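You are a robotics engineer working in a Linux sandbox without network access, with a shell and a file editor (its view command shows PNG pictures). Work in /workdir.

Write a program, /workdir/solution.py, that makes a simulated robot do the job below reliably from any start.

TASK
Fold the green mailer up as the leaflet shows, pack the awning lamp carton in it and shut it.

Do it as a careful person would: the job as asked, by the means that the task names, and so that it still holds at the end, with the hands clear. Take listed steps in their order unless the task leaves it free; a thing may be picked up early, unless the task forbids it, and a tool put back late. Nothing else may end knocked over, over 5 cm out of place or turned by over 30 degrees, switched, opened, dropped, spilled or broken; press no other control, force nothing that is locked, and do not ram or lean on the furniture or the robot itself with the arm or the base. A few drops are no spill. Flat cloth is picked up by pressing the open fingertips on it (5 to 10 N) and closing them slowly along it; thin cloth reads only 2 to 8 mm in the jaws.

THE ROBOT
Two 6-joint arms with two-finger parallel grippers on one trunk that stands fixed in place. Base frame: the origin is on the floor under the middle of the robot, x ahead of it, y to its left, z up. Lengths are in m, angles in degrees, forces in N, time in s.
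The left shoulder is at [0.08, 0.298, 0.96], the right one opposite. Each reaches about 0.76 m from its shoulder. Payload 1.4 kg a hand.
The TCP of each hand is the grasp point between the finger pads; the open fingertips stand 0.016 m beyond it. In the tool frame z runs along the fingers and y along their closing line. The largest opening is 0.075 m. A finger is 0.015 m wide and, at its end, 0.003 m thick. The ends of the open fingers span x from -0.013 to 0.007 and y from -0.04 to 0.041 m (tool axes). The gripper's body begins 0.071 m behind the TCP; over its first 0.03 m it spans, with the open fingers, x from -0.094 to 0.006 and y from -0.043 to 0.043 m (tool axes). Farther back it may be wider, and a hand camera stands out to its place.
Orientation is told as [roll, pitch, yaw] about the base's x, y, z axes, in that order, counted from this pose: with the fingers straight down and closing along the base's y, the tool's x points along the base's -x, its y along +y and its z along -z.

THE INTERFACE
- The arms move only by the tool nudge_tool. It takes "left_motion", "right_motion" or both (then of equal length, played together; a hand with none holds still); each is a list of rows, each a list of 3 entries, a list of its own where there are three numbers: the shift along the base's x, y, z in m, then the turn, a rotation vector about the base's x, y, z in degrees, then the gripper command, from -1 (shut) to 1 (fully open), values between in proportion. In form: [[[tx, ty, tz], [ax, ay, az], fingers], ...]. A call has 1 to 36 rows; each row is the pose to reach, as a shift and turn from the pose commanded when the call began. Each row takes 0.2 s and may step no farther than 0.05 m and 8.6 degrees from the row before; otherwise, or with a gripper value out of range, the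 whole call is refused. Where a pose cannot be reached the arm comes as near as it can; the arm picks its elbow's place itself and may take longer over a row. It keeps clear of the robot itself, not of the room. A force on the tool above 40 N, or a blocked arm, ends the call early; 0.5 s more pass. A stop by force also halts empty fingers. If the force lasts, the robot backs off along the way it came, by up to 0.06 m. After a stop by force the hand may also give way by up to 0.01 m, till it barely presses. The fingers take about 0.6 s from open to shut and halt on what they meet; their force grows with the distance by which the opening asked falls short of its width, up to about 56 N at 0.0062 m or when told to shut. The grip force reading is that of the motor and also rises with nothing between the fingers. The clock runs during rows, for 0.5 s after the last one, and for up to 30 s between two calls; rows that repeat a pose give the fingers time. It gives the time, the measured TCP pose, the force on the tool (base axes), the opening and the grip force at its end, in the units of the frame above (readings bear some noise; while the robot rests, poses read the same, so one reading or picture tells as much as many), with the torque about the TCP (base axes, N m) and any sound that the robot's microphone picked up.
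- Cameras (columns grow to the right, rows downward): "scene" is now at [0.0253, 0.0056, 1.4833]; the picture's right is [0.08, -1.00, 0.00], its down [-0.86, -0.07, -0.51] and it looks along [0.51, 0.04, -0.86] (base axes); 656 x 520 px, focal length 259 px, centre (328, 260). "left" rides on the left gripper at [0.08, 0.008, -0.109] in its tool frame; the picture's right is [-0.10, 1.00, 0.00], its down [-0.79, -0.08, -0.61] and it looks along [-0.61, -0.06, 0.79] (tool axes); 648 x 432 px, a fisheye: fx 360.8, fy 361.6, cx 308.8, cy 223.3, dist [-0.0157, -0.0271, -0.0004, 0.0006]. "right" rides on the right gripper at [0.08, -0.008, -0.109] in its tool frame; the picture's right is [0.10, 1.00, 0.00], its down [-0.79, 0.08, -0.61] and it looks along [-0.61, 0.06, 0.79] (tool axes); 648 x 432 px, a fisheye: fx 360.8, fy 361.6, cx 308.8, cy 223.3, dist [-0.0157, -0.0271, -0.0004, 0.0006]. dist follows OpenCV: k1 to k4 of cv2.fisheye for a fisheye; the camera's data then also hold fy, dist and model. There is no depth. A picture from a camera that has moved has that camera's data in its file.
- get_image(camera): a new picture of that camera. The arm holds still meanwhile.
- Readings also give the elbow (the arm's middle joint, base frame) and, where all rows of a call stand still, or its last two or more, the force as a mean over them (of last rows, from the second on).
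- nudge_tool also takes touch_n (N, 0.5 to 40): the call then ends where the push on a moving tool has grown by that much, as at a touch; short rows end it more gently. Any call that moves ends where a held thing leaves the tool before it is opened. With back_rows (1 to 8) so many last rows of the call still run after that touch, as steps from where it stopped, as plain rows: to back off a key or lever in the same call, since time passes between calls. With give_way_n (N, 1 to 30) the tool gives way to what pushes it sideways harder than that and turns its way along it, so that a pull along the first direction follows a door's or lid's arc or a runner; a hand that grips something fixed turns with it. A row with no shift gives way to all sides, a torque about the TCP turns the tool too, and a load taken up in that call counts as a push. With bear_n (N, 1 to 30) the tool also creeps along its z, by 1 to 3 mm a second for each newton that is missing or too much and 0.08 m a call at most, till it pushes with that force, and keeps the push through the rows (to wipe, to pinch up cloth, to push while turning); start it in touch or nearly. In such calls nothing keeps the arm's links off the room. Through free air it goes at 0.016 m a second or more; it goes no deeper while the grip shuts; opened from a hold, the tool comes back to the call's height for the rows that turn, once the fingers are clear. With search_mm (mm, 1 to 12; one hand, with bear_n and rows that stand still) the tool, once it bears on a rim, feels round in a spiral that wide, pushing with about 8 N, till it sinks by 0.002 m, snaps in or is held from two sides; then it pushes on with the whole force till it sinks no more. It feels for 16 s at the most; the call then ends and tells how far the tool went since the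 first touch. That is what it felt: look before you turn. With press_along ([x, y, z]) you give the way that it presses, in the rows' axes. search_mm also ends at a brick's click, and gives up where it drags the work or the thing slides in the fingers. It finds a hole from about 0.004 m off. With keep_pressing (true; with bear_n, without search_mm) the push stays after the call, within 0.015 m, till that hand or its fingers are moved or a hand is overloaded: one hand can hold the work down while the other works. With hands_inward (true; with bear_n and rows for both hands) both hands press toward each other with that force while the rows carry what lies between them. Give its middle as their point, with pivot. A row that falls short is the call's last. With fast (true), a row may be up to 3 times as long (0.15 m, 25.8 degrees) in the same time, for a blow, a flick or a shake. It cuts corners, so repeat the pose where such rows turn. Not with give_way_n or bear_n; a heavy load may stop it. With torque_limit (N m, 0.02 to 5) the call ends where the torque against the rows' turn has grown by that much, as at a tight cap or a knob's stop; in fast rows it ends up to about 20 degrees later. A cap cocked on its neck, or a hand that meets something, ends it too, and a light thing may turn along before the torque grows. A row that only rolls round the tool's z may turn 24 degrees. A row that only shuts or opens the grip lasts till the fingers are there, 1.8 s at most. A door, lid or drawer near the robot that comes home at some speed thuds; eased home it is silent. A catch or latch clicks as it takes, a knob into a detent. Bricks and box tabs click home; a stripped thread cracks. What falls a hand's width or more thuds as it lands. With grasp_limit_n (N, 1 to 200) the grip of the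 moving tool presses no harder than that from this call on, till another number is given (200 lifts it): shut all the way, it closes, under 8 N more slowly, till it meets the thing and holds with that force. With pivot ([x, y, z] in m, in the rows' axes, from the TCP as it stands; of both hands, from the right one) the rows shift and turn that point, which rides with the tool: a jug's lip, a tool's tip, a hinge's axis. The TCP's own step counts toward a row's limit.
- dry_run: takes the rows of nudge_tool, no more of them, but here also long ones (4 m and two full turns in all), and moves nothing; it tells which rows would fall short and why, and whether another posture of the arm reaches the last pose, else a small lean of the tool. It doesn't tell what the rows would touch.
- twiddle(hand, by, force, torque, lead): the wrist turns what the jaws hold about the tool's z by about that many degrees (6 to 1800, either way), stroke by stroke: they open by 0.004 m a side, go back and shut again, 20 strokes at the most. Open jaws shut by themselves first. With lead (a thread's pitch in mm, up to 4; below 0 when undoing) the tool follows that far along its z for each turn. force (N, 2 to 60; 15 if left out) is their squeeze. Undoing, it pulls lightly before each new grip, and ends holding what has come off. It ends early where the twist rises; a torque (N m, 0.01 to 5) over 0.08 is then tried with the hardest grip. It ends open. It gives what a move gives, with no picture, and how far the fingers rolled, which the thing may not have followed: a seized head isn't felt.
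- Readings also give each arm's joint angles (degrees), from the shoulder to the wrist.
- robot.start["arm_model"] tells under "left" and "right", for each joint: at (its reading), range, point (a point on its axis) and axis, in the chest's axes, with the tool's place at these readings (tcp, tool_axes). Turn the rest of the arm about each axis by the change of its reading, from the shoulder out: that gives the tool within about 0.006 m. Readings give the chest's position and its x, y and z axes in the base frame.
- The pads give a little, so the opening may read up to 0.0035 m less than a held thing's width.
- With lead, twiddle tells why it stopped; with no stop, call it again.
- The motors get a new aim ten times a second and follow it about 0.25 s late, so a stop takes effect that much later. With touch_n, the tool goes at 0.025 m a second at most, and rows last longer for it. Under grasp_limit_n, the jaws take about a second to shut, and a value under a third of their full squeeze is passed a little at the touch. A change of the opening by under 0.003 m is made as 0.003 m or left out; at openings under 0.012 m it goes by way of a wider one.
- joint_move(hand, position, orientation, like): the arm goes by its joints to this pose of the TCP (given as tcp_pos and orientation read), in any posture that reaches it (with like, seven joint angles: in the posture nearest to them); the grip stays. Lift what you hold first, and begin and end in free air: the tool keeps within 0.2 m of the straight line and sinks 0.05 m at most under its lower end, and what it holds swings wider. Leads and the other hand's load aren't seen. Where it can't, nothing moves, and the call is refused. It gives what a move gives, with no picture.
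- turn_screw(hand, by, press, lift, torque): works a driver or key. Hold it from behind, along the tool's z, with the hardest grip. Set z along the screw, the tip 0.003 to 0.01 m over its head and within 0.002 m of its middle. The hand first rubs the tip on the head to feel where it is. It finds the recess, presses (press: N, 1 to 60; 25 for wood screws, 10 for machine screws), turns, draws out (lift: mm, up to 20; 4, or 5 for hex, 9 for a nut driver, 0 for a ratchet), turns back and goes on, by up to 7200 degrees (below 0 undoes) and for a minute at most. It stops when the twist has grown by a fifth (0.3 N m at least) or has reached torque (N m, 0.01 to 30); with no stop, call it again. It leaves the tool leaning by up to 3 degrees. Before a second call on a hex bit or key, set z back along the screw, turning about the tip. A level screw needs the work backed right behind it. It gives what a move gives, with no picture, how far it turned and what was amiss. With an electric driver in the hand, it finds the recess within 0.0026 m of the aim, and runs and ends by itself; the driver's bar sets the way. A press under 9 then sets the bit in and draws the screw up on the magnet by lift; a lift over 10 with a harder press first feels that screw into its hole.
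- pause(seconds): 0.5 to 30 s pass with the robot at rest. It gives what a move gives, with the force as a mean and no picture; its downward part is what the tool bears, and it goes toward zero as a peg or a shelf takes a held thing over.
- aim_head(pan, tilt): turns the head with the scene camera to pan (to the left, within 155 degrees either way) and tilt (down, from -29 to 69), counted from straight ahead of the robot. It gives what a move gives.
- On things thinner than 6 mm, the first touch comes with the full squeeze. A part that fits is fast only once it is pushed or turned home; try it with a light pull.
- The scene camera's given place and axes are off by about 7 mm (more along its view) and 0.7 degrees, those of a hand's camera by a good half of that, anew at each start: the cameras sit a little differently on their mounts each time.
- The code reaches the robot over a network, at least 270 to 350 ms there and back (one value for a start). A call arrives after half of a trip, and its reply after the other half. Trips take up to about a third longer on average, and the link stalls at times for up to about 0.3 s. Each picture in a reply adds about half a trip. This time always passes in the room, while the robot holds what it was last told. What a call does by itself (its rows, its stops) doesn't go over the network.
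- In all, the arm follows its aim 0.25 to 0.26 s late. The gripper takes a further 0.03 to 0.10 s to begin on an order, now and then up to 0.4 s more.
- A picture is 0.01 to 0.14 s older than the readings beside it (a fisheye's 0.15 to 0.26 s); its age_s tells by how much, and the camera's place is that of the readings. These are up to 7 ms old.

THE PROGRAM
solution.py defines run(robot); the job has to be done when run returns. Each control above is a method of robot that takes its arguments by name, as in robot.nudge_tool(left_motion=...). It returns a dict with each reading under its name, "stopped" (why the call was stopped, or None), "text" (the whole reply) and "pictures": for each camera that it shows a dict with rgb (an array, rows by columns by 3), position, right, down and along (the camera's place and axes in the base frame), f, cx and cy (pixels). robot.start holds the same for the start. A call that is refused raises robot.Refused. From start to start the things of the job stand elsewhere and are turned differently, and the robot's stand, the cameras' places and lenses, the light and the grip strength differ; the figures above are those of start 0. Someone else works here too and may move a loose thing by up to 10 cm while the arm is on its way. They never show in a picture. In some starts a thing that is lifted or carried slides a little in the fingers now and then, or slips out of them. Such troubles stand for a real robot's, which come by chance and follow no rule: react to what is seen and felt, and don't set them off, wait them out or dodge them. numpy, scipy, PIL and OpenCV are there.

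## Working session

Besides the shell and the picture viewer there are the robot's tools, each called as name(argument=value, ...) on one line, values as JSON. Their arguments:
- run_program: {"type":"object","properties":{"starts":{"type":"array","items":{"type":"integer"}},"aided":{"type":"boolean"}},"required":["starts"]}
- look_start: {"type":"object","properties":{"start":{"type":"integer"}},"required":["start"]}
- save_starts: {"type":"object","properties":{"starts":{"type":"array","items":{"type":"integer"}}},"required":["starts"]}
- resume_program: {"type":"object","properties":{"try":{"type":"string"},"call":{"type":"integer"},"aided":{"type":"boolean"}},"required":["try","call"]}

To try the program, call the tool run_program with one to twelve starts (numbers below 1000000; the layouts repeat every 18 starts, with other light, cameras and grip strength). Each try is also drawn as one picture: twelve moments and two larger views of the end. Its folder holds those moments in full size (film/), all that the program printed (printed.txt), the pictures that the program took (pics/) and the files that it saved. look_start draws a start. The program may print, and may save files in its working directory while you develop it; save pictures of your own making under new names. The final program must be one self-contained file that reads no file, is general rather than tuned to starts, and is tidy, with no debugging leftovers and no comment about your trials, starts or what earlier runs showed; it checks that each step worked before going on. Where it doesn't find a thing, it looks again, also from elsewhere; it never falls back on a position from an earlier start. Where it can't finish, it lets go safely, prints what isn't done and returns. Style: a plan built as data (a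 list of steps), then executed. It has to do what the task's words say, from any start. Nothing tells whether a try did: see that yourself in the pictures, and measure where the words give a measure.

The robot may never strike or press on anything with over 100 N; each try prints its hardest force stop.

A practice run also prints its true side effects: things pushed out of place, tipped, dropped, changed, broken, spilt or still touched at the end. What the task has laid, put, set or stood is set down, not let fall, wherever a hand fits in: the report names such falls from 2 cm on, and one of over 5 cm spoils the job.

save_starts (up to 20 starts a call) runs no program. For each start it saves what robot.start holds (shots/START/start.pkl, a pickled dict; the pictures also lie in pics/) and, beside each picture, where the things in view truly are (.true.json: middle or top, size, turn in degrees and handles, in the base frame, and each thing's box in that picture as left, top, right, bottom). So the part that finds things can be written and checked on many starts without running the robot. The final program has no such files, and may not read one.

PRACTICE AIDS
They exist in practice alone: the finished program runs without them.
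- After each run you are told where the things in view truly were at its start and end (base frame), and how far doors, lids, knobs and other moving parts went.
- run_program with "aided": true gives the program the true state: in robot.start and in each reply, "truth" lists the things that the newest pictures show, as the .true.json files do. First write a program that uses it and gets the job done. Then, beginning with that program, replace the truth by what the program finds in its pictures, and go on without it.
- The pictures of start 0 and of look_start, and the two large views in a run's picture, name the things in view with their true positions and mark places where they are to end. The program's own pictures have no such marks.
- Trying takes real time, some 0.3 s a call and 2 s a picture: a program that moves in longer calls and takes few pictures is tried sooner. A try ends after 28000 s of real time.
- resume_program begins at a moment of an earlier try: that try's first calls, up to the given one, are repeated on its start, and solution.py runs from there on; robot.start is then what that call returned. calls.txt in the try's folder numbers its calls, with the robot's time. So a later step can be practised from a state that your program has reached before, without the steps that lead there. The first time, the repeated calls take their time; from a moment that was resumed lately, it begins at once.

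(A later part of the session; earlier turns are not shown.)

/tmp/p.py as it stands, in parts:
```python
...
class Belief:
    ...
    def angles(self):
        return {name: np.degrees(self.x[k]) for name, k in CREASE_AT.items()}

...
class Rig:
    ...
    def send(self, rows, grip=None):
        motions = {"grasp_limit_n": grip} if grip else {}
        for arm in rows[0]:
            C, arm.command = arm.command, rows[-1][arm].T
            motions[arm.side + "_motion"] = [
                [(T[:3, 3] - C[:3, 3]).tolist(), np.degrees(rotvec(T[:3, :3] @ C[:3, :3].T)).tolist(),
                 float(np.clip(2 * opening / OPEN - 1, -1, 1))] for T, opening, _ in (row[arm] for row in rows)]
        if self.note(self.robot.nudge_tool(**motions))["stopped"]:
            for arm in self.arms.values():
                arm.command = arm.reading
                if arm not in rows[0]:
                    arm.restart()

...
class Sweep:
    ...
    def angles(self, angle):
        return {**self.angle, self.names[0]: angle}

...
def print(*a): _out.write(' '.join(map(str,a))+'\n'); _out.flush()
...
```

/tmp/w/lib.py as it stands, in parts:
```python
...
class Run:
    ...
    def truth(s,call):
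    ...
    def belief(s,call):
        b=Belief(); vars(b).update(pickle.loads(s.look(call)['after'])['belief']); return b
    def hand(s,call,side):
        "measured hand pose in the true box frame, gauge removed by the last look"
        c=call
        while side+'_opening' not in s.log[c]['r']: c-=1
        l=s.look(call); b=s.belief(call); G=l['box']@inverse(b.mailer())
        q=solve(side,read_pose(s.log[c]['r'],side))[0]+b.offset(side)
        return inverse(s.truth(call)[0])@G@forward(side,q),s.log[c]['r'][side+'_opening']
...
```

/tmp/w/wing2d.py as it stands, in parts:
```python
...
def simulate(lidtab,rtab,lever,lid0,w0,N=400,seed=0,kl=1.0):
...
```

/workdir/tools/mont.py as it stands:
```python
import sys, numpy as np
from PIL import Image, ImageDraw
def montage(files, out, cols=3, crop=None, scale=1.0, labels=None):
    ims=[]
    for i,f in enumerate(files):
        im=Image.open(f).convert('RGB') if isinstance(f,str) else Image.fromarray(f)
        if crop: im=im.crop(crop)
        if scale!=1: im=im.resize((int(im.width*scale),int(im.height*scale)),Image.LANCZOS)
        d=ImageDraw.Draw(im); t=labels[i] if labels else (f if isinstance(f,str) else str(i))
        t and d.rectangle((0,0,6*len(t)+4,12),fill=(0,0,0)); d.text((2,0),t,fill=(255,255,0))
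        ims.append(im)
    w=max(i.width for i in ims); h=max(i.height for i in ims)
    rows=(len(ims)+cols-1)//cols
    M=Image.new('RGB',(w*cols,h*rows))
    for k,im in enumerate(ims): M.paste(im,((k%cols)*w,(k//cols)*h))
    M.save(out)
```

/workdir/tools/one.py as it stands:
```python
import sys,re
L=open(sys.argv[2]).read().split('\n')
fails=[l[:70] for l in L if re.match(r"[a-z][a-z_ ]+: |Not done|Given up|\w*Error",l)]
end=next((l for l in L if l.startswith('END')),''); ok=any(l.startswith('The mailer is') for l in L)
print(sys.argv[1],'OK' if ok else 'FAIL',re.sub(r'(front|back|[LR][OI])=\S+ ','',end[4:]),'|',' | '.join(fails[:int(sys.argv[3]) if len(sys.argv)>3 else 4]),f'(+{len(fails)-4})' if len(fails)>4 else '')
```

```bash
cd /workdir; tools/bx.sh /tmp/p.py; cat > /tmp/w/t_w.py <<'EOF'
exec(open('/tmp/w/lib.py').read())
import sys,re,glob
for d in sorted(glob.glob('/workdir/runs/046_start*')):
    R=Run(d.split('/')[-1])
    txt=R.text[R.text.index('STAGE 10'):]
    for c in [int(x) for x in re.findall(r'turned \(.*?\[(\d+)\] \d+s',txt[:txt.index('STAGE 11')] if 'STAGE 11' in txt else txt)][:2]:
        side=[k for k in R.log[c]['kw'] if 'motion' in k]
        s='right' if d.endswith('181') else 'left'
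        p=[k for k in range(c-1,0,-1) if R.log[k]['name']=='nudge_tool'][0]
        out=[]
        for k in (p,c):
            T,o=R.hand(k,s); ang=R.truth(k+3 if k==p and False else k)[1]
            out.append(f"tcp{(T[:3,3]*1e3).round().astype(int).tolist()} o{o*1e3:.0f} W{ang[s+' wing']:.0f} lid{ang['lid']:.1f} back{ang['back']:.1f} flap{ang['flap']:.0f}")
        b=R.belief(c).angles()
        print(d[-3:],c,' | '.join(out),'bel',{n:round(b[n],1) for n in ('back','lid',s+' wing')})
EOF
python3 /tmp/w/t_w.py; cat src/model.py | head -90
```

```text
180 340 tcp[-194, 125, 138] o75 W0 lid-1.0 back89.3 flap-0 | tcp[-106, 46, 141] o51 W102 lid-0.3 back90.7 flap-0 bel {'back': np.float64(90.0), 'lid': np.float64(-2.4), 'left wing': np.float64(-0.3)}
181 342 tcp[191, 124, 136] o75 W0 lid0.1 back89.3 flap0 | tcp[107, 49, 141] o55 W98 lid0.3 back91.1 flap0 bel {'back': np.float64(89.6), 'lid': np.float64(-0.0), 'right wing': np.float64(-0.7)}
183 353 tcp[-184, 124, 137] o75 W0 lid-1.5 back89.3 flap-0 | tcp[-103, 48, 137] o47 W102 lid-0.2 back90.7 flap-0 bel {'back': np.float64(89.8), 'lid': np.float64(-2.0), 'left wing': np.float64(-0.5)}
185 390 tcp[-192, 123, 134] o75 W0 lid-1.4 back89.3 flap1 | tcp[-107, 47, 141] o55 W100 lid0.1 back90.9 flap0 bel {'back': np.float64(89.8), 'lid': np.float64(-2.6), 'left wing': np.float64(-0.3)}
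186 354 tcp[-191, 125, 133] o75 W0 lid-3.2 back89.3 flap1 | tcp[-107, 48, 140] o48 W101 lid-1.1 back90.7 flap0 bel {'back': np.float64(89.5), 'lid': np.float64(-3.3), 'left wing': np.float64(0.1)}
187 339 tcp[-190, 123, 135] o75 W0 lid-1.4 back89.3 flap0 | tcp[-106, 48, 141] o47 W102 lid-0.4 back90.6 flap-0 bel {'back': np.float64(89.8), 'lid': np.float64(-2.1), 'left wing': np.float64(-0.1)}
188 369 tcp[-194, 116, 133] o75 W0 lid-0.0 back89.3 flap1 | tcp[-109, 40, 135] o47 W18 lid0.9 back90.6 flap1 bel {'back': np.float64(89.7), 'lid': np.float64(-0.6), 'left wing': np.float64(-0.4)}
188 377 tcp[-198, 110, 133] o75 W13 lid-0.6 back90.3 flap1 | tcp[-110, 40, 132] o51 W18 lid0.8 back91.0 flap1 bel {'back': np.float64(90.1), 'lid': np.float64(-0.3), 'left wing': np.float64(12.9)}
189 337 tcp[-189, 124, 131] o75 W0 lid-2.8 back89.3 flap1 | tcp[-107, 49, 141] o51 W99 lid-0.0 back90.9 flap0 bel {'back': np.float64(89.7), 'lid': np.float64(-3.9), 'left wing': np.float64(0.8)}
190 357 tcp[-189, 122, 135] o75 W0 lid0.1 back89.3 flap1 | tcp[-105, 48, 141] o47 W102 lid-0.3 back90.6 flap-0 bel {'back': np.float64(89.6), 'lid': np.float64(-0.1), 'left wing': np.float64(0.8)}
192 357 tcp[-194, 123, 137] o75 W0 lid-1.4 back89.3 flap-0 | tcp[-105, 48, 141] o47 W104 lid-0.7 back90.5 flap-0 bel {'back': np.float64(89.6), 'lid': np.float64(-1.9), 'left wing': np.float64(-0.5)}
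195 348 tcp[-191, 125, 136] o75 W0 lid-1.5 back89.3 flap0 | tcp[-106, 49, 141] o46 W102 lid-0.4 back90.6 flap-0 bel {'back': np.float64(89.4), 'lid': np.float64(-2.2), 'left wing': np.float64(0.4)}
197 353 tcp[-191, 126, 138] o75 W0 lid-1.1 back89.3 flap-0 | tcp[-107, 49, 142] o47 W102 lid-0.4 back90.6 flap-0 bel {'back': np.float64(89.8), 'lid': np.float64(-2.6), 'left wing': np.float64(0.8)}


# The mailer's frame: origin on the table under the middle of its floor, u to the right, v toward the lid, z up.
UP, RIGHT, AWAY = vec(0, 0, 1), vec(1, 0, 0), vec(0, 1, 0)
TABLE, CARD = 0.74, 0.003
HALF_U, HALF_V, WALL = 0.1083, 0.0665, 0.063
EAR_U, WING_U, TOP_U, INNER_U, END_U = 0.105, 0.0965, 0.1713, 0.1782, 0.2392
LID_V, FLAP_V, END_V = 0.1294, 0.2591, 0.3153


def both_halves(points):
    return points + [(-u, v) for u, v in points[::-1]]


def make_panels():
    """name: (parent, point on the crease, direction of the crease, outline in the flat blank)"""
    panels = {
        "floor": (None, (0, 0), (1, 0), both_halves([(HALF_U, -HALF_V), (HALF_U, HALF_V)])),
        "front": ("floor", (0, -HALF_V), (-1, 0), both_halves(
            [(0.003, -0.119), (0.008, -0.1225), (0.0108, -LID_V), (EAR_U, -LID_V), (EAR_U, -HALF_V)])),
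        "back": ("floor", (0, HALF_V), (1, 0), both_halves([(EAR_U, HALF_V), (EAR_U, LID_V)])),
        "lid": ("back", (0, LID_V), (1, 0), both_halves([(WING_U, LID_V), (WING_U, FLAP_V)])),
        "flap": ("lid", (0, FLAP_V), (1, 0), both_halves(
            [(0.0925, FLAP_V), (0.0918, 0.299), (0.0888, 0.3065), (0.083, 0.3122), (0.075, END_V)])),
    }
    ear = [(EAR_U, 0.0695), (0.162, 0.0695), (0.1674, 0.0745), (0.1674, 0.1118), (0.145, 0.1243), (EAR_U, 0.1272)]
    wing = [(WING_U, 0.133), (0.106, 0.1343), (0.1175, 0.1408), (0.131, 0.155), (0.141, 0.170), (0.1507, 0.188),
            (0.1507, 0.233), (WING_U, 0.2527)]
    for side, s in MIRROR.items():
        def add(name, parent, crease, outline):
            panels[f"{side} {name}"] = (parent, (s * crease, 0), (0, -s), [(s * u, v) for u, v in outline])
        add("front ear", "front", EAR_U, [(u, -v) for u, v in ear])
        add("back ear", "back", EAR_U, ear)
        add("outer", "floor", HALF_U, [(HALF_U, -HALF_V), (TOP_U, -HALF_V), (TOP_U, HALF_V), (HALF_U, HALF_V)])
        add("top", f"{side} outer", TOP_U, [(TOP_U, -0.0635), (INNER_U, -0.0635), (INNER_U, 0.0635), (TOP_U, 0.0635)])
        add("inner", f"{side} top", INNER_U, [(INNER_U, -0.0632), (END_U, -0.0602), (END_U, 0.0602), (INNER_U, 0.0632)])
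        add("wing", "lid", WING_U, wing)
    return panels


PANELS = make_panels()


def fold(angles):
    """Where each panel of the flat blank gets to, for crease angles in degrees."""
    placed = {"floor": np.eye(4)}
    for name, (parent, point, axis, _) in PANELS.items():
        if parent:
            R, pivot = turn(vec(*axis, 0) * np.radians(angles.get(name, 0.0))), vec(*point, CARD / 2)
            placed[name] = placed[parent] @ pose(R, pivot - R @ pivot)
    return placed


def crease(name, angles={}):
    """A panel's crease in the mailer's frame: a point on it, and its direction."""
    parent, point, axis, _ = PANELS[name]
    M = fold(angles)[parent]
    return apply(M, vec(*point, CARD / 2)), M[:3, :3] @ vec(*axis, 0)


def lineage(name):
    return [name, *lineage(PANELS[name][0])] if name else []


def place_at(x, y, yaw):
    """A pose on the table."""
    return pose(rz(np.radians(yaw)), (x, y, TABLE))


def close_to(A, B, distance, degrees):
    return gap(A, B)[0] < distance and gap(A, B)[1] < np.radians(degrees)


def bearing(T):
    return np.degrees(np.arctan2(T[1, 0], T[0, 0]))


class Shape:
    """Flat faces of one thickness, each given by its outline in its own frame.
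    Points are strung along the outlines, each with its face, its outward direction and whether the edge is a cut one."""

    def __init__(self, outlines, thickness=0.0):
        self.names, self.thickness, self.rings, self.planes = list(outlines), thickness, {}, {}
        points, outward, face, middles = [], [], [], {}
        for k, (name, outline) in enumerate(outlines.items()):
            corners, ring, middles[name] = np.array(outline, float), [], []
            sense = np.sign(cv2.contourArea(np.float32(corners), True))
            for a, b in zip(corners, np.roll(corners, -1, 0)):
                n, d = max(1, round(np.linalg.norm(b - a) / 0.005)), unit(b - a)
                middles[name] += [len(points) + min(i + 1, n - 1) for i in range(0, n, 3)]
```

```bash
cd /workdir; python3 tools/rl.py 046_start188 366 371 2>&1 | tail -3
```

```text
046_start188 366 RI:90/100 RT:90/79 LI:90/86
046_start188 371 RI:90/100 RT:90/80 LI:90/86
```

View /workdir/out/m.png

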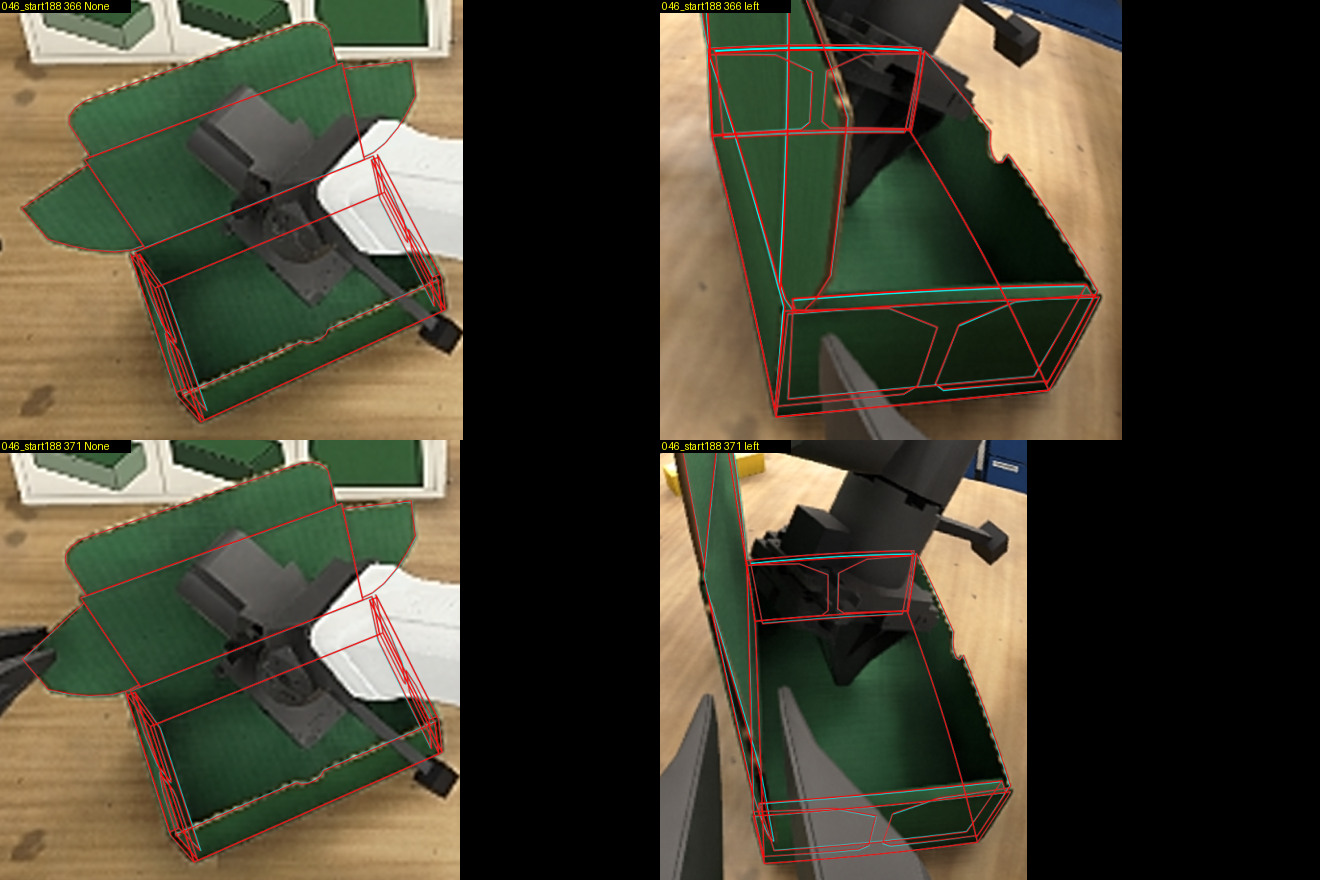

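```bash
cd /workdir; cat /tmp/w/wing2d.py; diff /tmp/w/src045/lid.py src/lid.py | head -60; ls /tmp/w | tr '\n' ' '
```

```text
import numpy as np
rad=np.radians
def spring(k,a,start):
    b=a-max(start,0.59*(a-15)); return k*rad(b+min(5,b))
def simulate(lidtab,rtab,lever,lid0,w0,N=400,seed=0,kl=1.0):
    g=np.random.default_rng(seed)
    common=np.exp(g.normal(0,0.15,N)); kw=0.12*common*np.exp(g.normal(0,0.08,N)); kL=0.28*kl*common*np.exp(g.normal(0,0.08,N))
    cw=0.006*np.exp(g.normal(0,0.15,N)); cu=0.002*np.ones(N); eu=g.normal(0,0.0025,N); ew=g.normal(0,0.0035,N); L=lever+g.normal(0,0.003,N)
    th=np.full(N,rad(w0)); ph=np.full(N,rad(lid0)); rt=th.copy(); rp=ph.copy()
    A=np.r_[w0,np.arange(w0+6,101,6)]; C=[]
    for a in A:
        l=lidtab(a,lid0,w0); r=np.interp(a,*rtab); F=spring(0.12,a,w0)/r
        C.append((r*np.cos(rad(a))-0.002*F*np.sin(rad(a)), lever*np.sin(rad(l))+r*np.sin(rad(a))+0.006*F*np.cos(rad(a))))
    C=np.array([(C[0][0],C[0][1]-0.014),*C]); T=7000; t=np.linspace(0,len(C)-1,T); cmd=np.c_[np.interp(t,range(len(C)),C[:,0]),np.interp(t,range(len(C)),C[:,1])]
    u=cmd[0,0]+eu; w=cmd[0,1]+ew; anchor=np.full(N,0.036); lost=np.zeros(N,bool); stuck=lost.copy(); rmax=np.zeros(N); rmin=np.ones(N); pm=ph.copy()
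    def M(k,a,r):
        b=a-r; return k*(b+np.clip(b,-rad(5),rad(5)))
    for c in cmd:
        du,dw=u,w-L*np.sin(ph); r=du*np.cos(th)+dw*np.sin(th); pen=-du*np.sin(th)+dw*np.cos(th)
        n=np.maximum(pen,0)*3000*~lost; f=np.clip(3000*(r-anchor),-0.5*n,0.5*n); anchor=r-f/3000
        lost|=(r>0.054)&(n>0); stuck|=(r<0.008)&(n>0); rmax=np.maximum(rmax,r*(n>0)); rmin=np.minimum(rmin,np.where(n>0,r,1))
        Fu,Fw=-n*np.sin(th)+f*np.cos(th),n*np.cos(th)+f*np.sin(th)
        u=u+((c[0]+eu-u)/cu-Fu)/12000; w=w+((c[1]+ew-w)/cw-Fw)/12000
        th=th+(n*np.maximum(r,0)-M(kw,th,rt))/(12000*0.04**2); ph=ph+(Fw*L-M(kL,ph,rp))/(12000*0.07**2)
        rt=np.maximum(rt,0.59*(th-rad(15))); rp=np.maximum(rp,0.59*(ph-rad(15))); pm=np.maximum(pm,ph)
    ok=(th>rad(70))&~lost&~stuck
    return f"ok {ok.mean():.2f} lost {lost.mean():.2f} r {np.median(rmin)*1e3:.0f}..{np.median(rmax)*1e3:.0f} lidmax {np.degrees(np.median(pm)):.0f}"
def old(a,l0,w0): return np.interp(a,(min(w0,20),min(w0,20)+5,30,60,85,105),[l0,*max(l0,1)+np.array((4,8,8,4,0))])
def tab(*v): return lambda a,l0,w0: np.interp(a,(min(w0,20),min(w0,20)+5,30,60,85,105),[l0,*max(l0,1)+np.array(v)])
if __name__=='__main__':
    for kl in (1,0.8,0.65):
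        print('kl',kl,'old',simulate(old,((0,90),(.035,.037)),0.076,-8,0,kl=kl),'|',simulate(old,((0,90),(.035,.037)),0.076,2,5,kl=kl))
        for name,lt,rt,lev in (('a',tab(6,12,10,3,0),((0,90),(.040,.037)),0.068),('b',tab(7,14,12,4,0),((0,60,90),(.040,.040,.037)),0.068),('c',tab(7,14,12,4,0),((0,60,90),(.043,.042,.038)),0.066),('d',tab(8,17,15,5,0),((0,60,90),(.040,.040,.037)),0.068)):
            print('   ',name,simulate(lt,rt,lev,-8,0,kl=kl),'|',simulate(lt,rt,lev,2,5,kl=kl))
35c35
<     """One finger turns a wing from behind; then the other gets behind the lid, and they squeeze the two together.
---
>     """One finger turns a wing from behind, and the lid yields a little; then the other gets behind the lid, and they squeeze the two together.
40c40
<         lid = [start["lid"], *max(start["lid"], 1) + vec(4, 8, 8, 4, 0)]
---
>         lid = [start["lid"], *np.clip(start["lid"], 1, 3) + vec(7, 14, 12, 4, 0) * (1 + 0.25 * (job.attempt % 3))]
50c50,51
<         touch = apply(placed[name], (WING_U + np.interp(angle, (0, 90, 140), (0.035, 0.037, 0.034))) * arm.out + 0.205 * AWAY)
---
>         lever = np.interp(angle, (60, 90, 140), (0.042, 0.038, 0.034))
>         touch = apply(placed[name], (WING_U + lever) * arm.out + np.interp(angle, (60, 120), (0.197, 0.205)) * AWAY)
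56c57
<         push = loaded * spring(name, angle, start[name]) / 0.036 * normal
---
>         push = loaded * spring(name, angle, start[name]) / lever * normal
107c108,109
<         return way(apply(M, option[0] * arm.out + (FLAP_V - 0.025) * AWAY), axes(np.interp(slope, (entered, 85), (28, 10)), option), 0.06, AWAY, push=force * M[:3, 2], pace=GENTLE)
---
>         R, opening = axes(np.interp(slope, (entered, 85), (28, 10)), option), np.interp(slope, (entered + 4, 82), (0.06, OPEN))
>         return way(apply(M, option[0] * arm.out + (FLAP_V - 0.022) * AWAY), R, opening, AWAY, push=force * M[:3, 2], pace=GENTLE)
145d146
<     expect(job.measured(arm)[2, 3] < pressing(90, 0).T[2, 3] + 0.004, "the tuck flap has stayed outside")
147,149c148,167
<     job.pause(30)
<     job.go(arm, pressing(90, 0), pressing(90, 0).but(shift=0.06 * UP, pace=FAST))
<     for hand in (helper, arm):
---
>     job.put(MAILER_AT, job.box @ pose(p=-0.012 * AWAY), 0.01)
>     leave_lid(job, arm, pressing(90, 0))
> 
> 
> def press_lid(job, arm):
>     """Presses a lid home that has its flap in."""
>     options = [holding(job, arm, WALL * UP - 0.04 * AWAY, (side, lean, side), 9) for lean in (15, 25) for side in (70, 45, 90)]
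>     home = first_with_room(job, arm, options, lambda w: [(slack(w).but(shift=h * UP), {}) for h in (0.025, 0.08)])
>     arrive(job, arm, slack(home).but(shift=0.08 * UP))
>     bear_down(job, arm, home.but(shift=0.005 * UP))
>     leave_lid(job, arm, home)
> 
> 
> def leave_lid(job, arm, home):
>     """Gives the creases time to set if the hand has got as low as it should; then looks whether the lid stays down."""
>     job.lid_home = job.measured(arm)[2, 3] < home.T[2, 3] + 0.003
>     trace('home', job.lid_home, round(job.measured(arm)[2, 3] - home.T[2, 3], 4))
>     job.pause(30 if job.lid_home else 2)
>     let_go(job, arm)
>     for hand in (job.other(arm), arm):
152c170
<     job.look(helper, arm)
---
>     job.look(*job.arms.values())
F0.pkl F2.pkl G0.pkl G2.pkl H0.pkl H2.pkl a.py a.txt b.txt cols.pkl cr.py dbg.py dev1.py dev2.py e1.py e2.py fb.py feat.py feat2.py feat3.py fitw.py fitw2.py fitw3.py jump.py lib.py over.sh pic.py pk.py pk2.py roll2.py rolls.py rows.py src042 src043 src044 src045 src046 t_body.py t_cart.py t_cart2.py t_col.py t_col2.py t_col3.py t_pack.py t_route.py t_w.py ts.py vb.py wing2d.py 
```

```bash
cd /workdir; cat src/plan.py; cat src/motion.py
```

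```text
def survey(job):
    """Finds the things with the head's camera, and learns the cameras' errors from a first look of each hand."""
    for arm in job.arms.values():
        park(job, arm)
    for pan, tilt in ((0, 58), (-25, 54), (25, 54), (0, 42), (0, 68)):
        job.note(job.robot.aim_head(pan=pan, tilt=tilt))
        view = job.view()
        mailer, seen = search(view, table_map(view, view.colours.evidence[MAILER]), MAILER, FLAT, job.box, 180)
        covered = silhouette(view, MAILER, carried(mailer, FLAT))
        if seen > 0.6 and view.colours.wood.mean() > 0.01:
            evidence = Table(view, covered).evidence(view, CARTON)
            carton, seen = search(view, evidence, CARTON, CARTON_FACES, place_at(0.55, 0, 0) @ CARTON_LYING, 90)
        if seen > 0.6:
            break
    expect(seen > 0.6, "the mailer or the carton is not to be seen")
    covered += silhouette(view, CARTON, carried(carton, CARTON_FACES))
    job.table = Table(view, covered)
    job.put(MAILER_AT, mailer, 0.03)
    job.put(CARTON_AT, carton, 0.03)
    job.belief.absorb(view)
    job.recall()
    for arm in job.arms.values():
        stand_by(job, arm)
        job.look(arm)
    job.belief.set_camera(view)
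    job.table = Table(view, covered)


# Where the hands work beside the blank, and where the table must bear it and the fingers.
HAND_SPOTS = np.array([(u, v, 0) for u, v in both_halves([(END_U, 0), (0.17, 0.093)])])
BORNE = np.array([(u, v, 0) for u, v in both_halves([(END_U + 0.012, 0), (0.05, -LID_V - 0.012)])])


def from_work(job, points):
    """How far points lie outside the room that the work needs, from where the blank is to where it is folded up."""
    points, places = points * (1, 1, 0) + TABLE * UP, [job.box, *job.places]
    passed = [blend(places[0], places[1], 0.5), *places]
    local = np.vstack([apply(inverse(T), points) for T in passed])
    spots = np.vstack([apply(T, HAND_SPOTS) for T in job.places])
    return min(MAILER.clearance(FLAT, local).min() - 0.03, np.linalg.norm(points[:, None] - spots, axis=2).min() - 0.1)


def work_places(job, side):
    """For the arm of one side as the nearer one: how poor the best places for the work are; where the blank can lie flat;
    and where it is folded up once its lid is off the table."""
    table, s = job.table, MIRROR[side]
    raised = np.vstack([apply(M, MAILER.rings[name]) for name, M in fold({"back": 36}).items()])
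    blank = np.vstack([MAILER.points[::3], HAND_SPOTS * 1.08])
    options = sorted((((x - 0.41) / 0.03) ** 2 + ((y - 0.17) / 0.04) ** 2 + (turn_by / 12) ** 2, x, -s * y, turn_by - 90)
                     for x in np.arange(0.41, 0.5, 0.01) for y in np.arange(0.09, 0.26, 0.01) for turn_by in range(-25, 26, 5))
    best = np.inf, None, None
    for cost, *where in options:
        if cost > best[0]:
            break
        T = place_at(*where)
        nearer = [T @ pose(p=-d * AWAY) for d in np.arange(0.04 if table.from_edge(apply(T, -0.1 * AWAY[None])) > 0.02 else 0, 0.116, 0.005)]
        flat = next((F for F in nearer if table.from_leaflet(apply(F, MAILER.rings["flap"])).min() > 0.008), nearer[-1])
        lacking = vec(0.015 - min(table.from_others(apply(P, blank)) for P in (T, flat)), 0.015 - table.from_leaflet(apply(T, raised)).min(),
                      0.012 - table.from_edge(apply(T, BORNE)), 0.012 - table.from_edge(apply(flat, BORNE[[0, 3]])))
        cost += np.sum((np.maximum(lacking, 0) / 0.003) ** 2)
        if cost < best[0]:
            best = cost, flat, T
    return best[0] + ((best[2][1, 3] - job.box[1, 3]) / 0.15) ** 2, *best[1:]


class Step:
    """An action of one arm. A step with a goal is left out while that holds, and is checked by a look afterward."""

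    def __init__(self, action, arm, *arguments, goal=None, tries=2):
        self.action, self.arm, self.arguments, self.goal, self.tries = action, arm, arguments, goal, tries


def make_plan(job):
    """The stages of the job, each with its steps. The near arm is the one on whose side the mailer is folded."""
    places = {side: work_places(job, side) for side in SIDES}
    near = job.arms[min(SIDES, key=lambda side: places[side][0])]
    far, s = job.other(near), MIRROR[near.side]
    job.places = flat, work = places[near.side][1:]
    last = place_at(0.37, -s * 0.14, -90 + s * 18)
    packer = min((near, far), key=lambda arm: np.linalg.norm(arm_base(arm.side) - job.carton[:3, 3]) - 0.15 * (arm is far))
    trace('plan', near.side, packer.side, round(places[near.side][0], 1), [(*T[:2, 3].round(3).tolist(), round(bearing(T))) for T in job.places])

    def bent(name, least):
        return lambda: job.angle[name] > least

    def fixed(name):
        return lambda: name in job.belief.fixed

    def lies_at(T, distance=0.025, degrees=6):
        return lambda: close_to(job.box, T, distance, degrees)

    def moved(arm, T, press):
        return Step(move_box, arm, T, press, goal=lambda: lies_at(T)() and arm.holding)

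    def started(side, name):
        return Step(pry, near, f"{side} {name}", goal=bent(f"{side} {name}", 7), tries=4)

    def locked(arm, clicks):
        return Step(lock_wall, arm, clicks, goal=fixed(arm.side + " inner"))

    def back_ear(arm, u):
        return [started(arm.side, "back ear"), Step(stand_by, arm), Step(hold_blank, job.other(arm), u, 0.05),
                Step(fold_back_ear, arm, goal=bent(arm.side + " back ear", 72)), Step(stand_by, job.other(arm))]

    def front_ear(arm):
        return [front_held(job.other(arm)), Step(fold_front_ear, arm, goal=bent(arm.side + " front ear", 68)),
                Step(fold_outer_wall, arm, goal=bent(arm.side + " outer", 30), tries=3), Step(stand_by, arm)]

    def front_held(arm):
        return Step(hold_front, arm, goal=lambda: arm.holding and gripping(arm))

    cleared = Step(set_aside, packer, goal=lambda: from_work(job, apply(job.carton, CARTON_POINTS)) > 0, tries=4)
    laid_out = [cleared, Step(park, far), started(near.side, "back ear"), Step(drag, near, near.side + " back ear", flat, goal=lies_at(flat))]
    return [
        ("lay the blank out and start its side panels",
         [*laid_out, started(near.side, "inner"), started(far.side, "back ear"), started(far.side, "inner")]),
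        ("crease the near back ear", back_ear(near, 0.03)),
        ("crease the far back ear", back_ear(far, 0.02)),
        ("raise the back wall",
         [Step(hold_blank, far, 0.05, -0.03), Step(raise_back, near, 0, goal=bent("back", 15)),
          Step(raise_back, near, 30, goal=bent("back", 31)), Step(let_go, far), Step(park, far)]),
        ("draw the blank to the work place",
         [cleared, started(near.side, "inner"), Step(drag, near, near.side + " inner", work, goal=lies_at(work, 0.02, 5))]),
        ("raise the front wall", [Step(raise_front, far, goal=bent("front", 68), tries=1), Step(stand_by, far)]),
        ("fold the far front ear in", [*front_ear(far), Step(release_front, near), Step(stand_by, near)]),
        ("fold the near front ear in", front_ear(near)[:-1]),
        ("roll the far side wall in",
         [front_held(far), Step(stand_back, near), Step(set_front, far, tries=1), locked(far, 2),
          Step(unpinch, near)]),
        ("roll the near side wall in",
         [Step(take_wall, far, goal=lambda: gripping(far)), locked(near, 4), Step(unpinch, near), Step(press_top, near), Step(stand_by, near)]),
        ("fold the near wing",
         [moved(far, place_at(0.39, -s * 0.17, -90 - s * 24), 3), Step(unpinch, far), Step(press_top, far), Step(hold_box, far, {"lid": 2, near.side + " wing": 120}),
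          Step(fold_wing, near, goal=fixed(near.side + " wing"), tries=3), Step(stand_by, far)]),
        ("fold the tuck flap and the far wing",
         [moved(near, last, 11), Step(fold_flap, far, goal=bent("flap", 30)),
          Step(fold_wing, far, 26, goal=fixed(far.side + " wing"), tries=4), Step(stand_by, far), Step(unpinch, near), Step(stand_by, near)]),
        ("pack the carton",
         [Step(fetch_box, near, last, goal=lies_at(last, 0.04, 14)), Step(pack, packer, goal=lambda: not job.belief.carton_on_table, tries=5)]),
        ("shut the lid", [Step(close_lid, near, goal=bent("lid", 75), tries=1), Step(press_lid, near, goal=lambda: job.lid_home and bent("lid", 75)())]),
    ]


def do_step(job, step):
    for job.attempt in range(step.tries):
        if step.goal and step.goal():
            return
        trace('==', step.action.__name__, step.arm.side[0], *[a for a in step.arguments if isinstance(a, str)])
        try:
            step.action(job, step.arm, *step.arguments)
            if not step.goal:
                return
        except Failed as failure:
            print(f"{step.action.__name__}: {failure}")
            withdraw(job, step.arm)
            job.belief.take_back()
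        job.look(step.arm)
    expect(step.goal and step.goal(), f"{step.action.__name__} has not worked")


def recover(job):
    """Frees both hands and looks at the mailer anew."""
    for arm in job.arms.values():
        withdraw(job, arm)
    if "back" not in job.belief.fixed:
        job.bend({"back": min(job.angle["back"], rest_after(85))}, 5, surely=True)
    job.look()
    for arm in job.arms.values():
        try:
            stand_by(job, arm)
        except Failed:
            withdraw(job, arm)
    job.belief.question(name for name in CREASES if "top" not in name)
    job.look(*job.arms.values())


def do_stage(job, title, stage, rounds=3):
    """Tells whether a stage got done; after a failure it is begun again with free hands."""
    for _ in range(rounds):
        try:
            for step in stage:
                do_step(job, step)
            return True
        except Failed as failure:
            print(f"{title}: {failure}")
            recover(job)
    return False


def run(robot):
    job = Job(robot)
    try:
        survey(job)
        plan = make_plan(job)
        while plan and do_stage(job, *plan[0]):
            plan.pop(0)
        print("Not done: " + "; ".join(title for title, _ in plan) if plan else "The mailer is folded, packed and shut.")
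        for arm in job.arms.values():
            park(job, arm)
    except (Failed, robot.Refused) as failure:
        print(f"Given up: {failure}")
        for arm in job.arms.values():
            withdraw(job, arm)


OPEN, TIP = 0.075, 0.0155
FAST, STEADY, GENTLE = 0.047, 0.015, 0.004
JOINT_FRICTION = np.radians([0.4, 0.88, 0.95, 1.05, 0.95, 1.0])
JOINT_STIFFNESS = vec(75, 75, 75, 13, 13, 10)


class Way:
    """A point on a hand's way: the tool's pose, the opening, the force and moment with which the fingertips push,
    and the longest row by which it is approached."""

    def __init__(self, T, opening, push=(0, 0, 0), twist=(0, 0, 0), pace=FAST):
        self.T, self.opening, self.push, self.twist, self.pace = T, opening, vec(*push), vec(*twist), pace

    def carried(self, M):
        return self.but(T=M @ self.T, push=M[:3, :3] @ self.push, twist=M[:3, :3] @ self.twist)

    def but(self, shift=(0, 0, 0), **changes):
        return Way(**{**vars(self), "T": pose(p=shift) @ self.T, **changes})

    def toward(self, other, t):
        opening = other.opening and (1 - t) * self.opening + t * other.opening
        return Way(blend(self.T, other.T, t), opening, (1 - t) * self.push + t * other.push, (1 - t) * self.twist + t * other.twist)


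def way(tip, R, opening, finger=None, **more):
    """The fingertips' middle at `tip`, or the inner edge of the end of the finger that lies toward `finger`."""
    across = 0 if finger is None else np.sign(R[:, 1] @ finger) * opening / 2
    return Way(pose(R, tip - R @ vec(0, across, TIP)), opening, **more)


def leaning(toward, degrees, camera):
    """Tool axes with the wrist leaning from the vertical toward a level direction."""
    a = np.radians(degrees)
    return aim(-np.sin(a) * unit(toward) - np.cos(a) * UP, camera)


def about(point, axis, degrees):
    R = turn(unit(axis) * np.radians(degrees))
    return pose(R, point - R @ point)


def steps(a, b, size):
    return np.linspace(a, b, int(np.ceil(abs(b - a) / size)) + 1)[1:]


def along(w, distance):
    return w.but(shift=distance * w.T[:3, 2])


def slack(w):
    return w.but(push=(0, 0, 0), twist=(0, 0, 0))


def parts(pairs, length, degrees):
    """Into how many parts the moves between pairs of poses must be cut to be that short."""
    return max(int(max(d / length, np.degrees(a) / degrees)) + 1 for d, a in (gap(A, B) for A, B in pairs))


# A commanded pose and opening, and by how much the joints are commanded beyond where they are wanted.
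Row = namedtuple("Row", "T opening bias")


class Arm:
    """One arm: what it was told, what it reads, and how its true joint angles differ from those."""

    def __init__(self, side, reply):
        self.side, self.out = side, MIRROR[side] * RIGHT
        self.offset, self.holding, self.load = np.zeros(6), None, None
        self.note(reply)
        self.asked = self.opening
        self.restart()

    def note(self, reply):
        self.reading, self.opening = read_pose(reply, self.side), reply[self.side + "_opening"]
        self.joints = solve(self.side, self.reading)[0]

    def restart(self):
        """After a stop the commanded pose is the measured one."""
        self.command, self.want, self.aim, self.adrift = self.reading, self.joints, self.joints, False
        self.lead, self.push, self.twist = np.zeros(6), np.zeros(3), np.zeros(3)

    def catch_up(self, bias):
        """Infers from the readings what the arm is commanded to."""
        self.want, self.push, self.twist, self.aim = self.joints, np.zeros(3), np.zeros(3), self.joints + bias
        self.command = forward(self.side, self.aim)

    def measured(self):
        return forward(self.side, self.joints + self.offset)

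    def wanted(self):
        return Way(forward(self.side, self.want + self.offset), self.asked, self.push, self.twist)

    def keep_holding(self):
        self.holding = self.want, self.push, self.twist

    def meets_body(self, goal):
        here, there = (body_clearance(self.side, balls(self.side, q, goal.opening)) for q in (self.joints, solve(self.side, goal.T)[0] - self.offset))
        return there < min(-0.01, here - 0.004)

    def row_for(self, goal):
        """What to command so that the soft joints, against their friction, bring the tool to the goal."""
        q = np.clip(solve(self.side, goal.T)[0] - self.offset, JOINT_LOW, JOINT_HIGH)
        self.lead = np.clip(self.lead + (q - self.want) / np.radians(0.25), -1, 1)
        self.want, self.asked, self.push, self.twist = q, goal.opening, goal.push, goal.twist
        self.aim = np.clip(q + JOINT_FRICTION * self.lead + self.strain(q, goal), JOINT_LOW, JOINT_HIGH)
        return Row(forward(self.side, self.aim), goal.opening, self.aim - q)

    def strain(self, q, goal):
        """How far the joints yield under the push of a way."""
        wrench = np.r_[goal.push, goal.twist + np.cross(TIP * goal.T[:3, 2], goal.push)]
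        return jacobian(self.side, q).T @ wrench / JOINT_STIFFNESS if wrench.any() else 0.0


class Rig:
    """The robot's two arms, and the clicks that it has heard."""

    def __init__(self, robot):
        self.robot, self.reply, self.clicks = robot, robot.start, 0
        self.arms = {side: Arm(side, robot.start) for side in SIDES}

    def note(self, reply):
        self.clicks += str(reply.get("heard")).count("click")
        if "left_opening" in reply:
            self.reply = reply
            for arm in self.arms.values():
                arm.note(reply)
        return reply

    def other(self, arm):
        return self.arms["left" if arm.side == "right" else "right"]

    def pause(self, seconds):
        self.note(self.robot.pause(seconds=seconds))

    def renew_holds(self, busy):
        """A hand that holds the work down loses its push when either arm is stopped."""
        for arm in self.arms.values():
            if arm not in busy and arm.holding and not arm.push.any():
                want, push, twist = arm.holding
                T = forward(arm.side, want + arm.offset)
                self.send(self.in_reach([{arm: arm.row_for(Way(T, arm.asked, t * push, t * twist))} for t in (0.3, 0.6, 0.85, 1)]))

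    def move(self, ways, grip=None):
        """Takes each arm through its list of ways, given in the base frame; tells whether it got through."""
        self.renew_holds(ways)
        paths, goals = [[arm.wanted(), *path] for arm, path in ways.items()], []
        for k in range(len(paths[0]) - 1):
            n = parts([(path[k].T, path[k + 1].T) for path in paths], min(path[k + 1].pace for path in paths), 8)
            goals += [{arm: path[k].toward(path[k + 1], (i + 1) / n) for arm, path in zip(ways, paths)} for i in range(n)]
        if any(arm.meets_body(w) for goal in goals for arm, w in goal.items()):
            trace('BODY')
            return False
        rows = [{arm: arm.row_for(w) for arm, w in goal.items()} for goal in goals]
        for _ in range(len(rows) // 30 + 5):
            rows = self.in_reach(rows)
            self.send(rows[:36], grip)
            rows = self.still_to_do(rows)
            if not rows:
                return rows is not None
        for arm in ways:
            arm.catch_up(arm.lead * JOINT_FRICTION)
        return False

    @staticmethod
    def in_reach(rows):
        """The rows with others put between them where they lie too far apart."""
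        fine, last = [], {arm: arm.command for arm in rows[0]}
        for row in rows:
            n = parts([(last[arm], r.T) for arm, r in row.items()], 0.049, 8.4)
            fine += [{arm: r._replace(T=blend(last[arm], r.T, (i + 1) / n)) for arm, r in row.items()} for i in range(n)]
            last = {arm: r.T for arm, r in row.items()}
        return fine

    def send(self, rows, grip=None):
        motions = {"grasp_limit_n": grip} if grip else {}
        for arm in rows[0]:
            C, arm.command = arm.command, rows[-1][arm].T
            motions[arm.side + "_motion"] = [
                [(T[:3, 3] - C[:3, 3]).tolist(), np.degrees(rotvec(T[:3, :3] @ C[:3, :3].T)).tolist(),
                 float(np.clip(2 * opening / OPEN - 1, -1, 1))] for T, opening, _ in (row[arm] for row in rows)]
        if self.note(self.robot.nudge_tool(**motions))["stopped"]:
            for arm in self.arms.values():
                arm.command = arm.reading
                if arm not in rows[0]:
                    arm.restart()

    def still_to_do(self, rows):
        """The rows that are left after a call, or None where it has ended too badly to go on.
        It is harmless if card slips from jaws that are not meant to grip it, or if a row falls a little short."""
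        stopped, text = self.reply["stopped"], self.reply["text"]
        slipped = re.search(r"row (\d+) \((\w+) hand\): the held thing left", stopped or "")
        short = re.search(r"(\w+) hand out of reach.*?row (\d+).*short by ([\d.]+) m and ([\d.]+) deg", text)
        if slipped and self.arms[slipped[2]] in rows[0] and rows[int(slipped[1]) - 1][self.arms[slipped[2]]].opening > 0.004:
            self.renew_holds(rows[0])
            return rows[int(slipped[1]) - 1:]
        if stopped:
            for arm in rows[0]:
                arm.restart()
            return None
        if not short:
            return rows[36:]
        row = rows[int(short[2]) - 1]
        for arm, r in row.items():
            arm.adrift |= arm.side == short[1]
            arm.command = forward(arm.side, arm.joints + r.bias) if arm.side == short[1] else r.T
        if float(short[3]) < 0.012 and float(short[4]) < 7:
            return rows[int(short[2]):]
        for arm, r in row.items():
            arm.catch_up(r.bias)
        return None
```

```bash
cd /tmp/w; cat > w2.py <<'EOF'
from wing2d import *
def t2(s): return lambda a,l0,w0: np.interp(a,(min(w0,20),min(w0,20)+5,30,60,85,105),[l0,*np.clip(l0,1,3)+s*np.array((7,14,12,4,0))])
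for l0,w0 in ((-1,0),(-8,0)):
  for lev in (0.042,0.039,0.036):
    for s in (0.4,0.6,0.8,1.0):
        print(l0,lev,s,' | '.join(simulate(t2(s),((0,60,90),(lev,lev,.038)),0.068,l0,w0,N=200,kl=kl)[:28] for kl in (1.5,1.2,1,0.8,0.65)),flush=True)
EOF
time python3 w2.py
```

```text
-1 0.042 0.4 ok 1.00 lost 0.00 r 41..42 l | ok 0.99 lost 0.00 r 41..42 l | ok 0.99 lost 0.00 r 41..42 l | ok 0.85 lost 0.00 r 40..42 l | ok 0.48 lost 0.00 r -5..42 l
-1 0.042 0.6 ok 1.00 lost 0.00 r 42..42 l | ok 1.00 lost 0.00 r 42..42 l | ok 0.99 lost 0.00 r 41..42 l | ok 0.93 lost 0.00 r 41..42 l | ok 0.69 lost 0.00 r 38..42 l
-1 0.042 0.8 ok 1.00 lost 0.00 r 42..42 l | ok 1.00 lost 0.00 r 42..42 l | ok 0.99 lost 0.00 r 42..42 l | ok 0.98 lost 0.00 r 41..42 l | ok 0.79 lost 0.00 r 41..42 l
-1 0.042 1.0 ok 0.99 lost 0.01 r 42..43 l | ok 1.00 lost 0.00 r 42..42 l | ok 1.00 lost 0.00 r 42..42 l | ok 0.99 lost 0.00 r 41..42 l | ok 0.84 lost 0.00 r 41..42 l
-1 0.039 0.4 ok 0.99 lost 0.00 r 38..39 l | ok 0.99 lost 0.00 r 38..39 l | ok 0.96 lost 0.00 r 38..39 l | ok 0.74 lost 0.00 r 36..39 l | ok 0.23 lost 0.00 r -8..39 l
-1 0.039 0.6 ok 1.00 lost 0.00 r 39..39 l | ok 0.99 lost 0.00 r 38..39 l | ok 0.99 lost 0.00 r 38..39 l | ok 0.83 lost 0.00 r 38..39 l | ok 0.42 lost 0.00 r -7..39 l
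-1 0.039 0.8 ok 1.00 lost 0.00 r 39..39 l | ok 1.00 lost 0.00 r 39..39 l | ok 0.99 lost 0.00 r 38..39 l | ok 0.90 lost 0.00 r 38..39 l | ok 0.60 lost 0.00 r 35..39 l
-1 0.039 1.0 ok 1.00 lost 0.00 r 39..40 l | ok 1.00 lost 0.00 r 39..39 l | ok 0.99 lost 0.00 r 39..39 l | ok 0.95 lost 0.00 r 38..39 l | ok 0.77 lost 0.00 r 37..39 l
-1 0.036 0.4 ok 0.99 lost 0.00 r 35..36 l | ok 0.96 lost 0.00 r 35..36 l | ok 0.86 lost 0.00 r 35..36 l | ok 0.53 lost 0.00 r 28..36 l | ok 0.10 lost 0.00 r -9..36 l
-1 0.036 0.6 ok 0.99 lost 0.00 r 36..36 l | ok 0.99 lost 0.00 r 35..36 l | ok 0.94 lost 0.00 r 35..36 l | ok 0.72 lost 0.00 r 34..36 l | ok 0.20 lost 0.00 r -9..36 l
-1 0.036 0.8 ok 1.00 lost 0.00 r 36..36 l | ok 0.99 lost 0.00 r 36..36 l | ok 0.98 lost 0.00 r 35..36 l | ok 0.81 lost 0.00 r 35..36 l | ok 0.35 lost 0.00 r -8..36 l
-1 0.036 1.0 ok 1.00 lost 0.00 r 36..36 l | ok 1.00 lost 0.00 r 36..36 l | ok 0.99 lost 0.00 r 36..36 l | ok 0.86 lost 0.00 r 35..36 l | ok 0.48 lost 0.00 r -5..36 l
-8 0.042 0.4 ok 0.99 lost 0.01 r 42..43 l | ok 1.00 lost 0.00 r 42..42 l | ok 0.99 lost 0.00 r 42..42 l | ok 0.91 lost 0.00 r 41..42 l | ok 0.57 lost 0.00 r 35..42 l
-8 0.042 0.6 ok 0.95 lost 0.04 r 42..44 l | ok 1.00 lost 0.00 r 42..42 l | ok 0.99 lost 0.00 r 42..42 l | ok 0.94 lost 0.00 r 41..42 l | ok 0.73 lost 0.00 r 39..42 l
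-8 0.042 0.8 ok 0.85 lost 0.15 r 42..47 l | ok 0.98 lost 0.01 r 42..43 l | ok 1.00 lost 0.00 r 42..42 l | ok 0.99 lost 0.00 r 41..42 l | ok 0.79 lost 0.00 r 41..42 l
-8 0.042 1.0 ok 0.69 lost 0.32 r 42..51 l | ok 0.96 lost 0.04 r 42..44 l | ok 1.00 lost 0.00 r 42..42 l | ok 0.99 lost 0.00 r 41..42 l | ok 0.86 lost 0.00 r 41..42 l
-8 0.039 0.4 ok 1.00 lost 0.00 r 39..39 l | ok 1.00 lost 0.00 r 39..39 l | ok 0.99 lost 0.00 r 38..39 l | ok 0.80 lost 0.00 r 38..39 l | ok 0.32 lost 0.00 r -8..39 l
-8 0.039 0.6 ok 0.99 lost 0.01 r 39..40 l | ok 1.00 lost 0.00 r 39..39 l | ok 0.99 lost 0.00 r 39..39 l | ok 0.86 lost 0.00 r 38..39 l | ok 0.47 lost 0.00 r -6..39 l
-8 0.039 0.8 ok 0.96 lost 0.04 r 39..42 l | ok 1.00 lost 0.00 r 39..39 l | ok 0.99 lost 0.00 r 39..39 l | ok 0.92 lost 0.00 r 38..39 l | ok 0.62 lost 0.00 r 36..39 l
-8 0.039 1.0 ok 0.84 lost 0.16 r 39..45 l | ok 0.99 lost 0.01 r 39..40 l | ok 1.00 lost 0.00 r 39..39 l | ok 0.95 lost 0.00 r 38..39 l | ok 0.78 lost 0.00 r 37..39 l
-8 0.036 0.4 ok 1.00 lost 0.00 r 36..36 l | ok 0.99 lost 0.00 r 36..36 l | ok 0.92 lost 0.00 r 35..36 l | ok 0.60 lost 0.00 r 32..36 l | ok 0.13 lost 0.00 r -9..36 l
-8 0.036 0.6 ok 1.00 lost 0.00 r 36..37 l | ok 0.99 lost 0.00 r 36..36 l | ok 0.97 lost 0.00 r 35..36 l | ok 0.77 lost 0.00 r 35..36 l | ok 0.23 lost 0.00 r -8..36 l
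-8 0.036 0.8 ok 0.99 lost 0.01 r 36..37 l | ok 1.00 lost 0.00 r 36..36 l | ok 0.99 lost 0.00 r 35..36 l | ok 0.83 lost 0.00 r 35..36 l | ok 0.36 lost 0.00 r -8..36 l
-8 0.036 1.0 ok 0.96 lost 0.04 r 36..39 l | ok 1.00 lost 0.00 r 36..36 l | ok 0.99 lost 0.00 r 36..36 l | ok 0.88 lost 0.00 r 35..36 l | ok 0.51 lost 0.00 r 28..36 l
real	1m35.255s
user	1m35.076s
sys	0m0.031s
```

```bash
cd /workdir; cat tools/sum.sh; (python3 sim/run.py /tmp/p.py 1 frm=10 upto=10 recover=0 contacts=1 film=0 2>&1 | cut -c1-260 | tail -40)
```

```text
#!/bin/bash
# usage: sum.sh prog "opts" starts... : one line per start
p=$1; o=$2; shift; shift; export OMP_NUM_THREADS=1 OPENBLAS_NUM_THREADS=1; echo "$@" | tr ' ' '\n' | xargs -P2 -I{} sh -c "python3 /workdir/sim/run.py $p {} $o > /tmp/o{}.txt 2>&1"
for s in "$@"; do python3 /workdir/tools/one.py $s /tmp/o$s.txt; done
      plan right right 1.1 [(0.39, -0.16, -90), (0.43, -0.16, -90)]
The mailer is folded, packed and shut.
END front=90 back=90 lid=-1 flap=1 LO=90 LI=90 LW=-2 RO=90 RI=90 RW=-3 carton [517,168,16] -106 624s

sim 624 real 4 {'k': 1.06, 'mu_f': 0.61, 'mu_c': 0.43, 'sett': 0.6}
```

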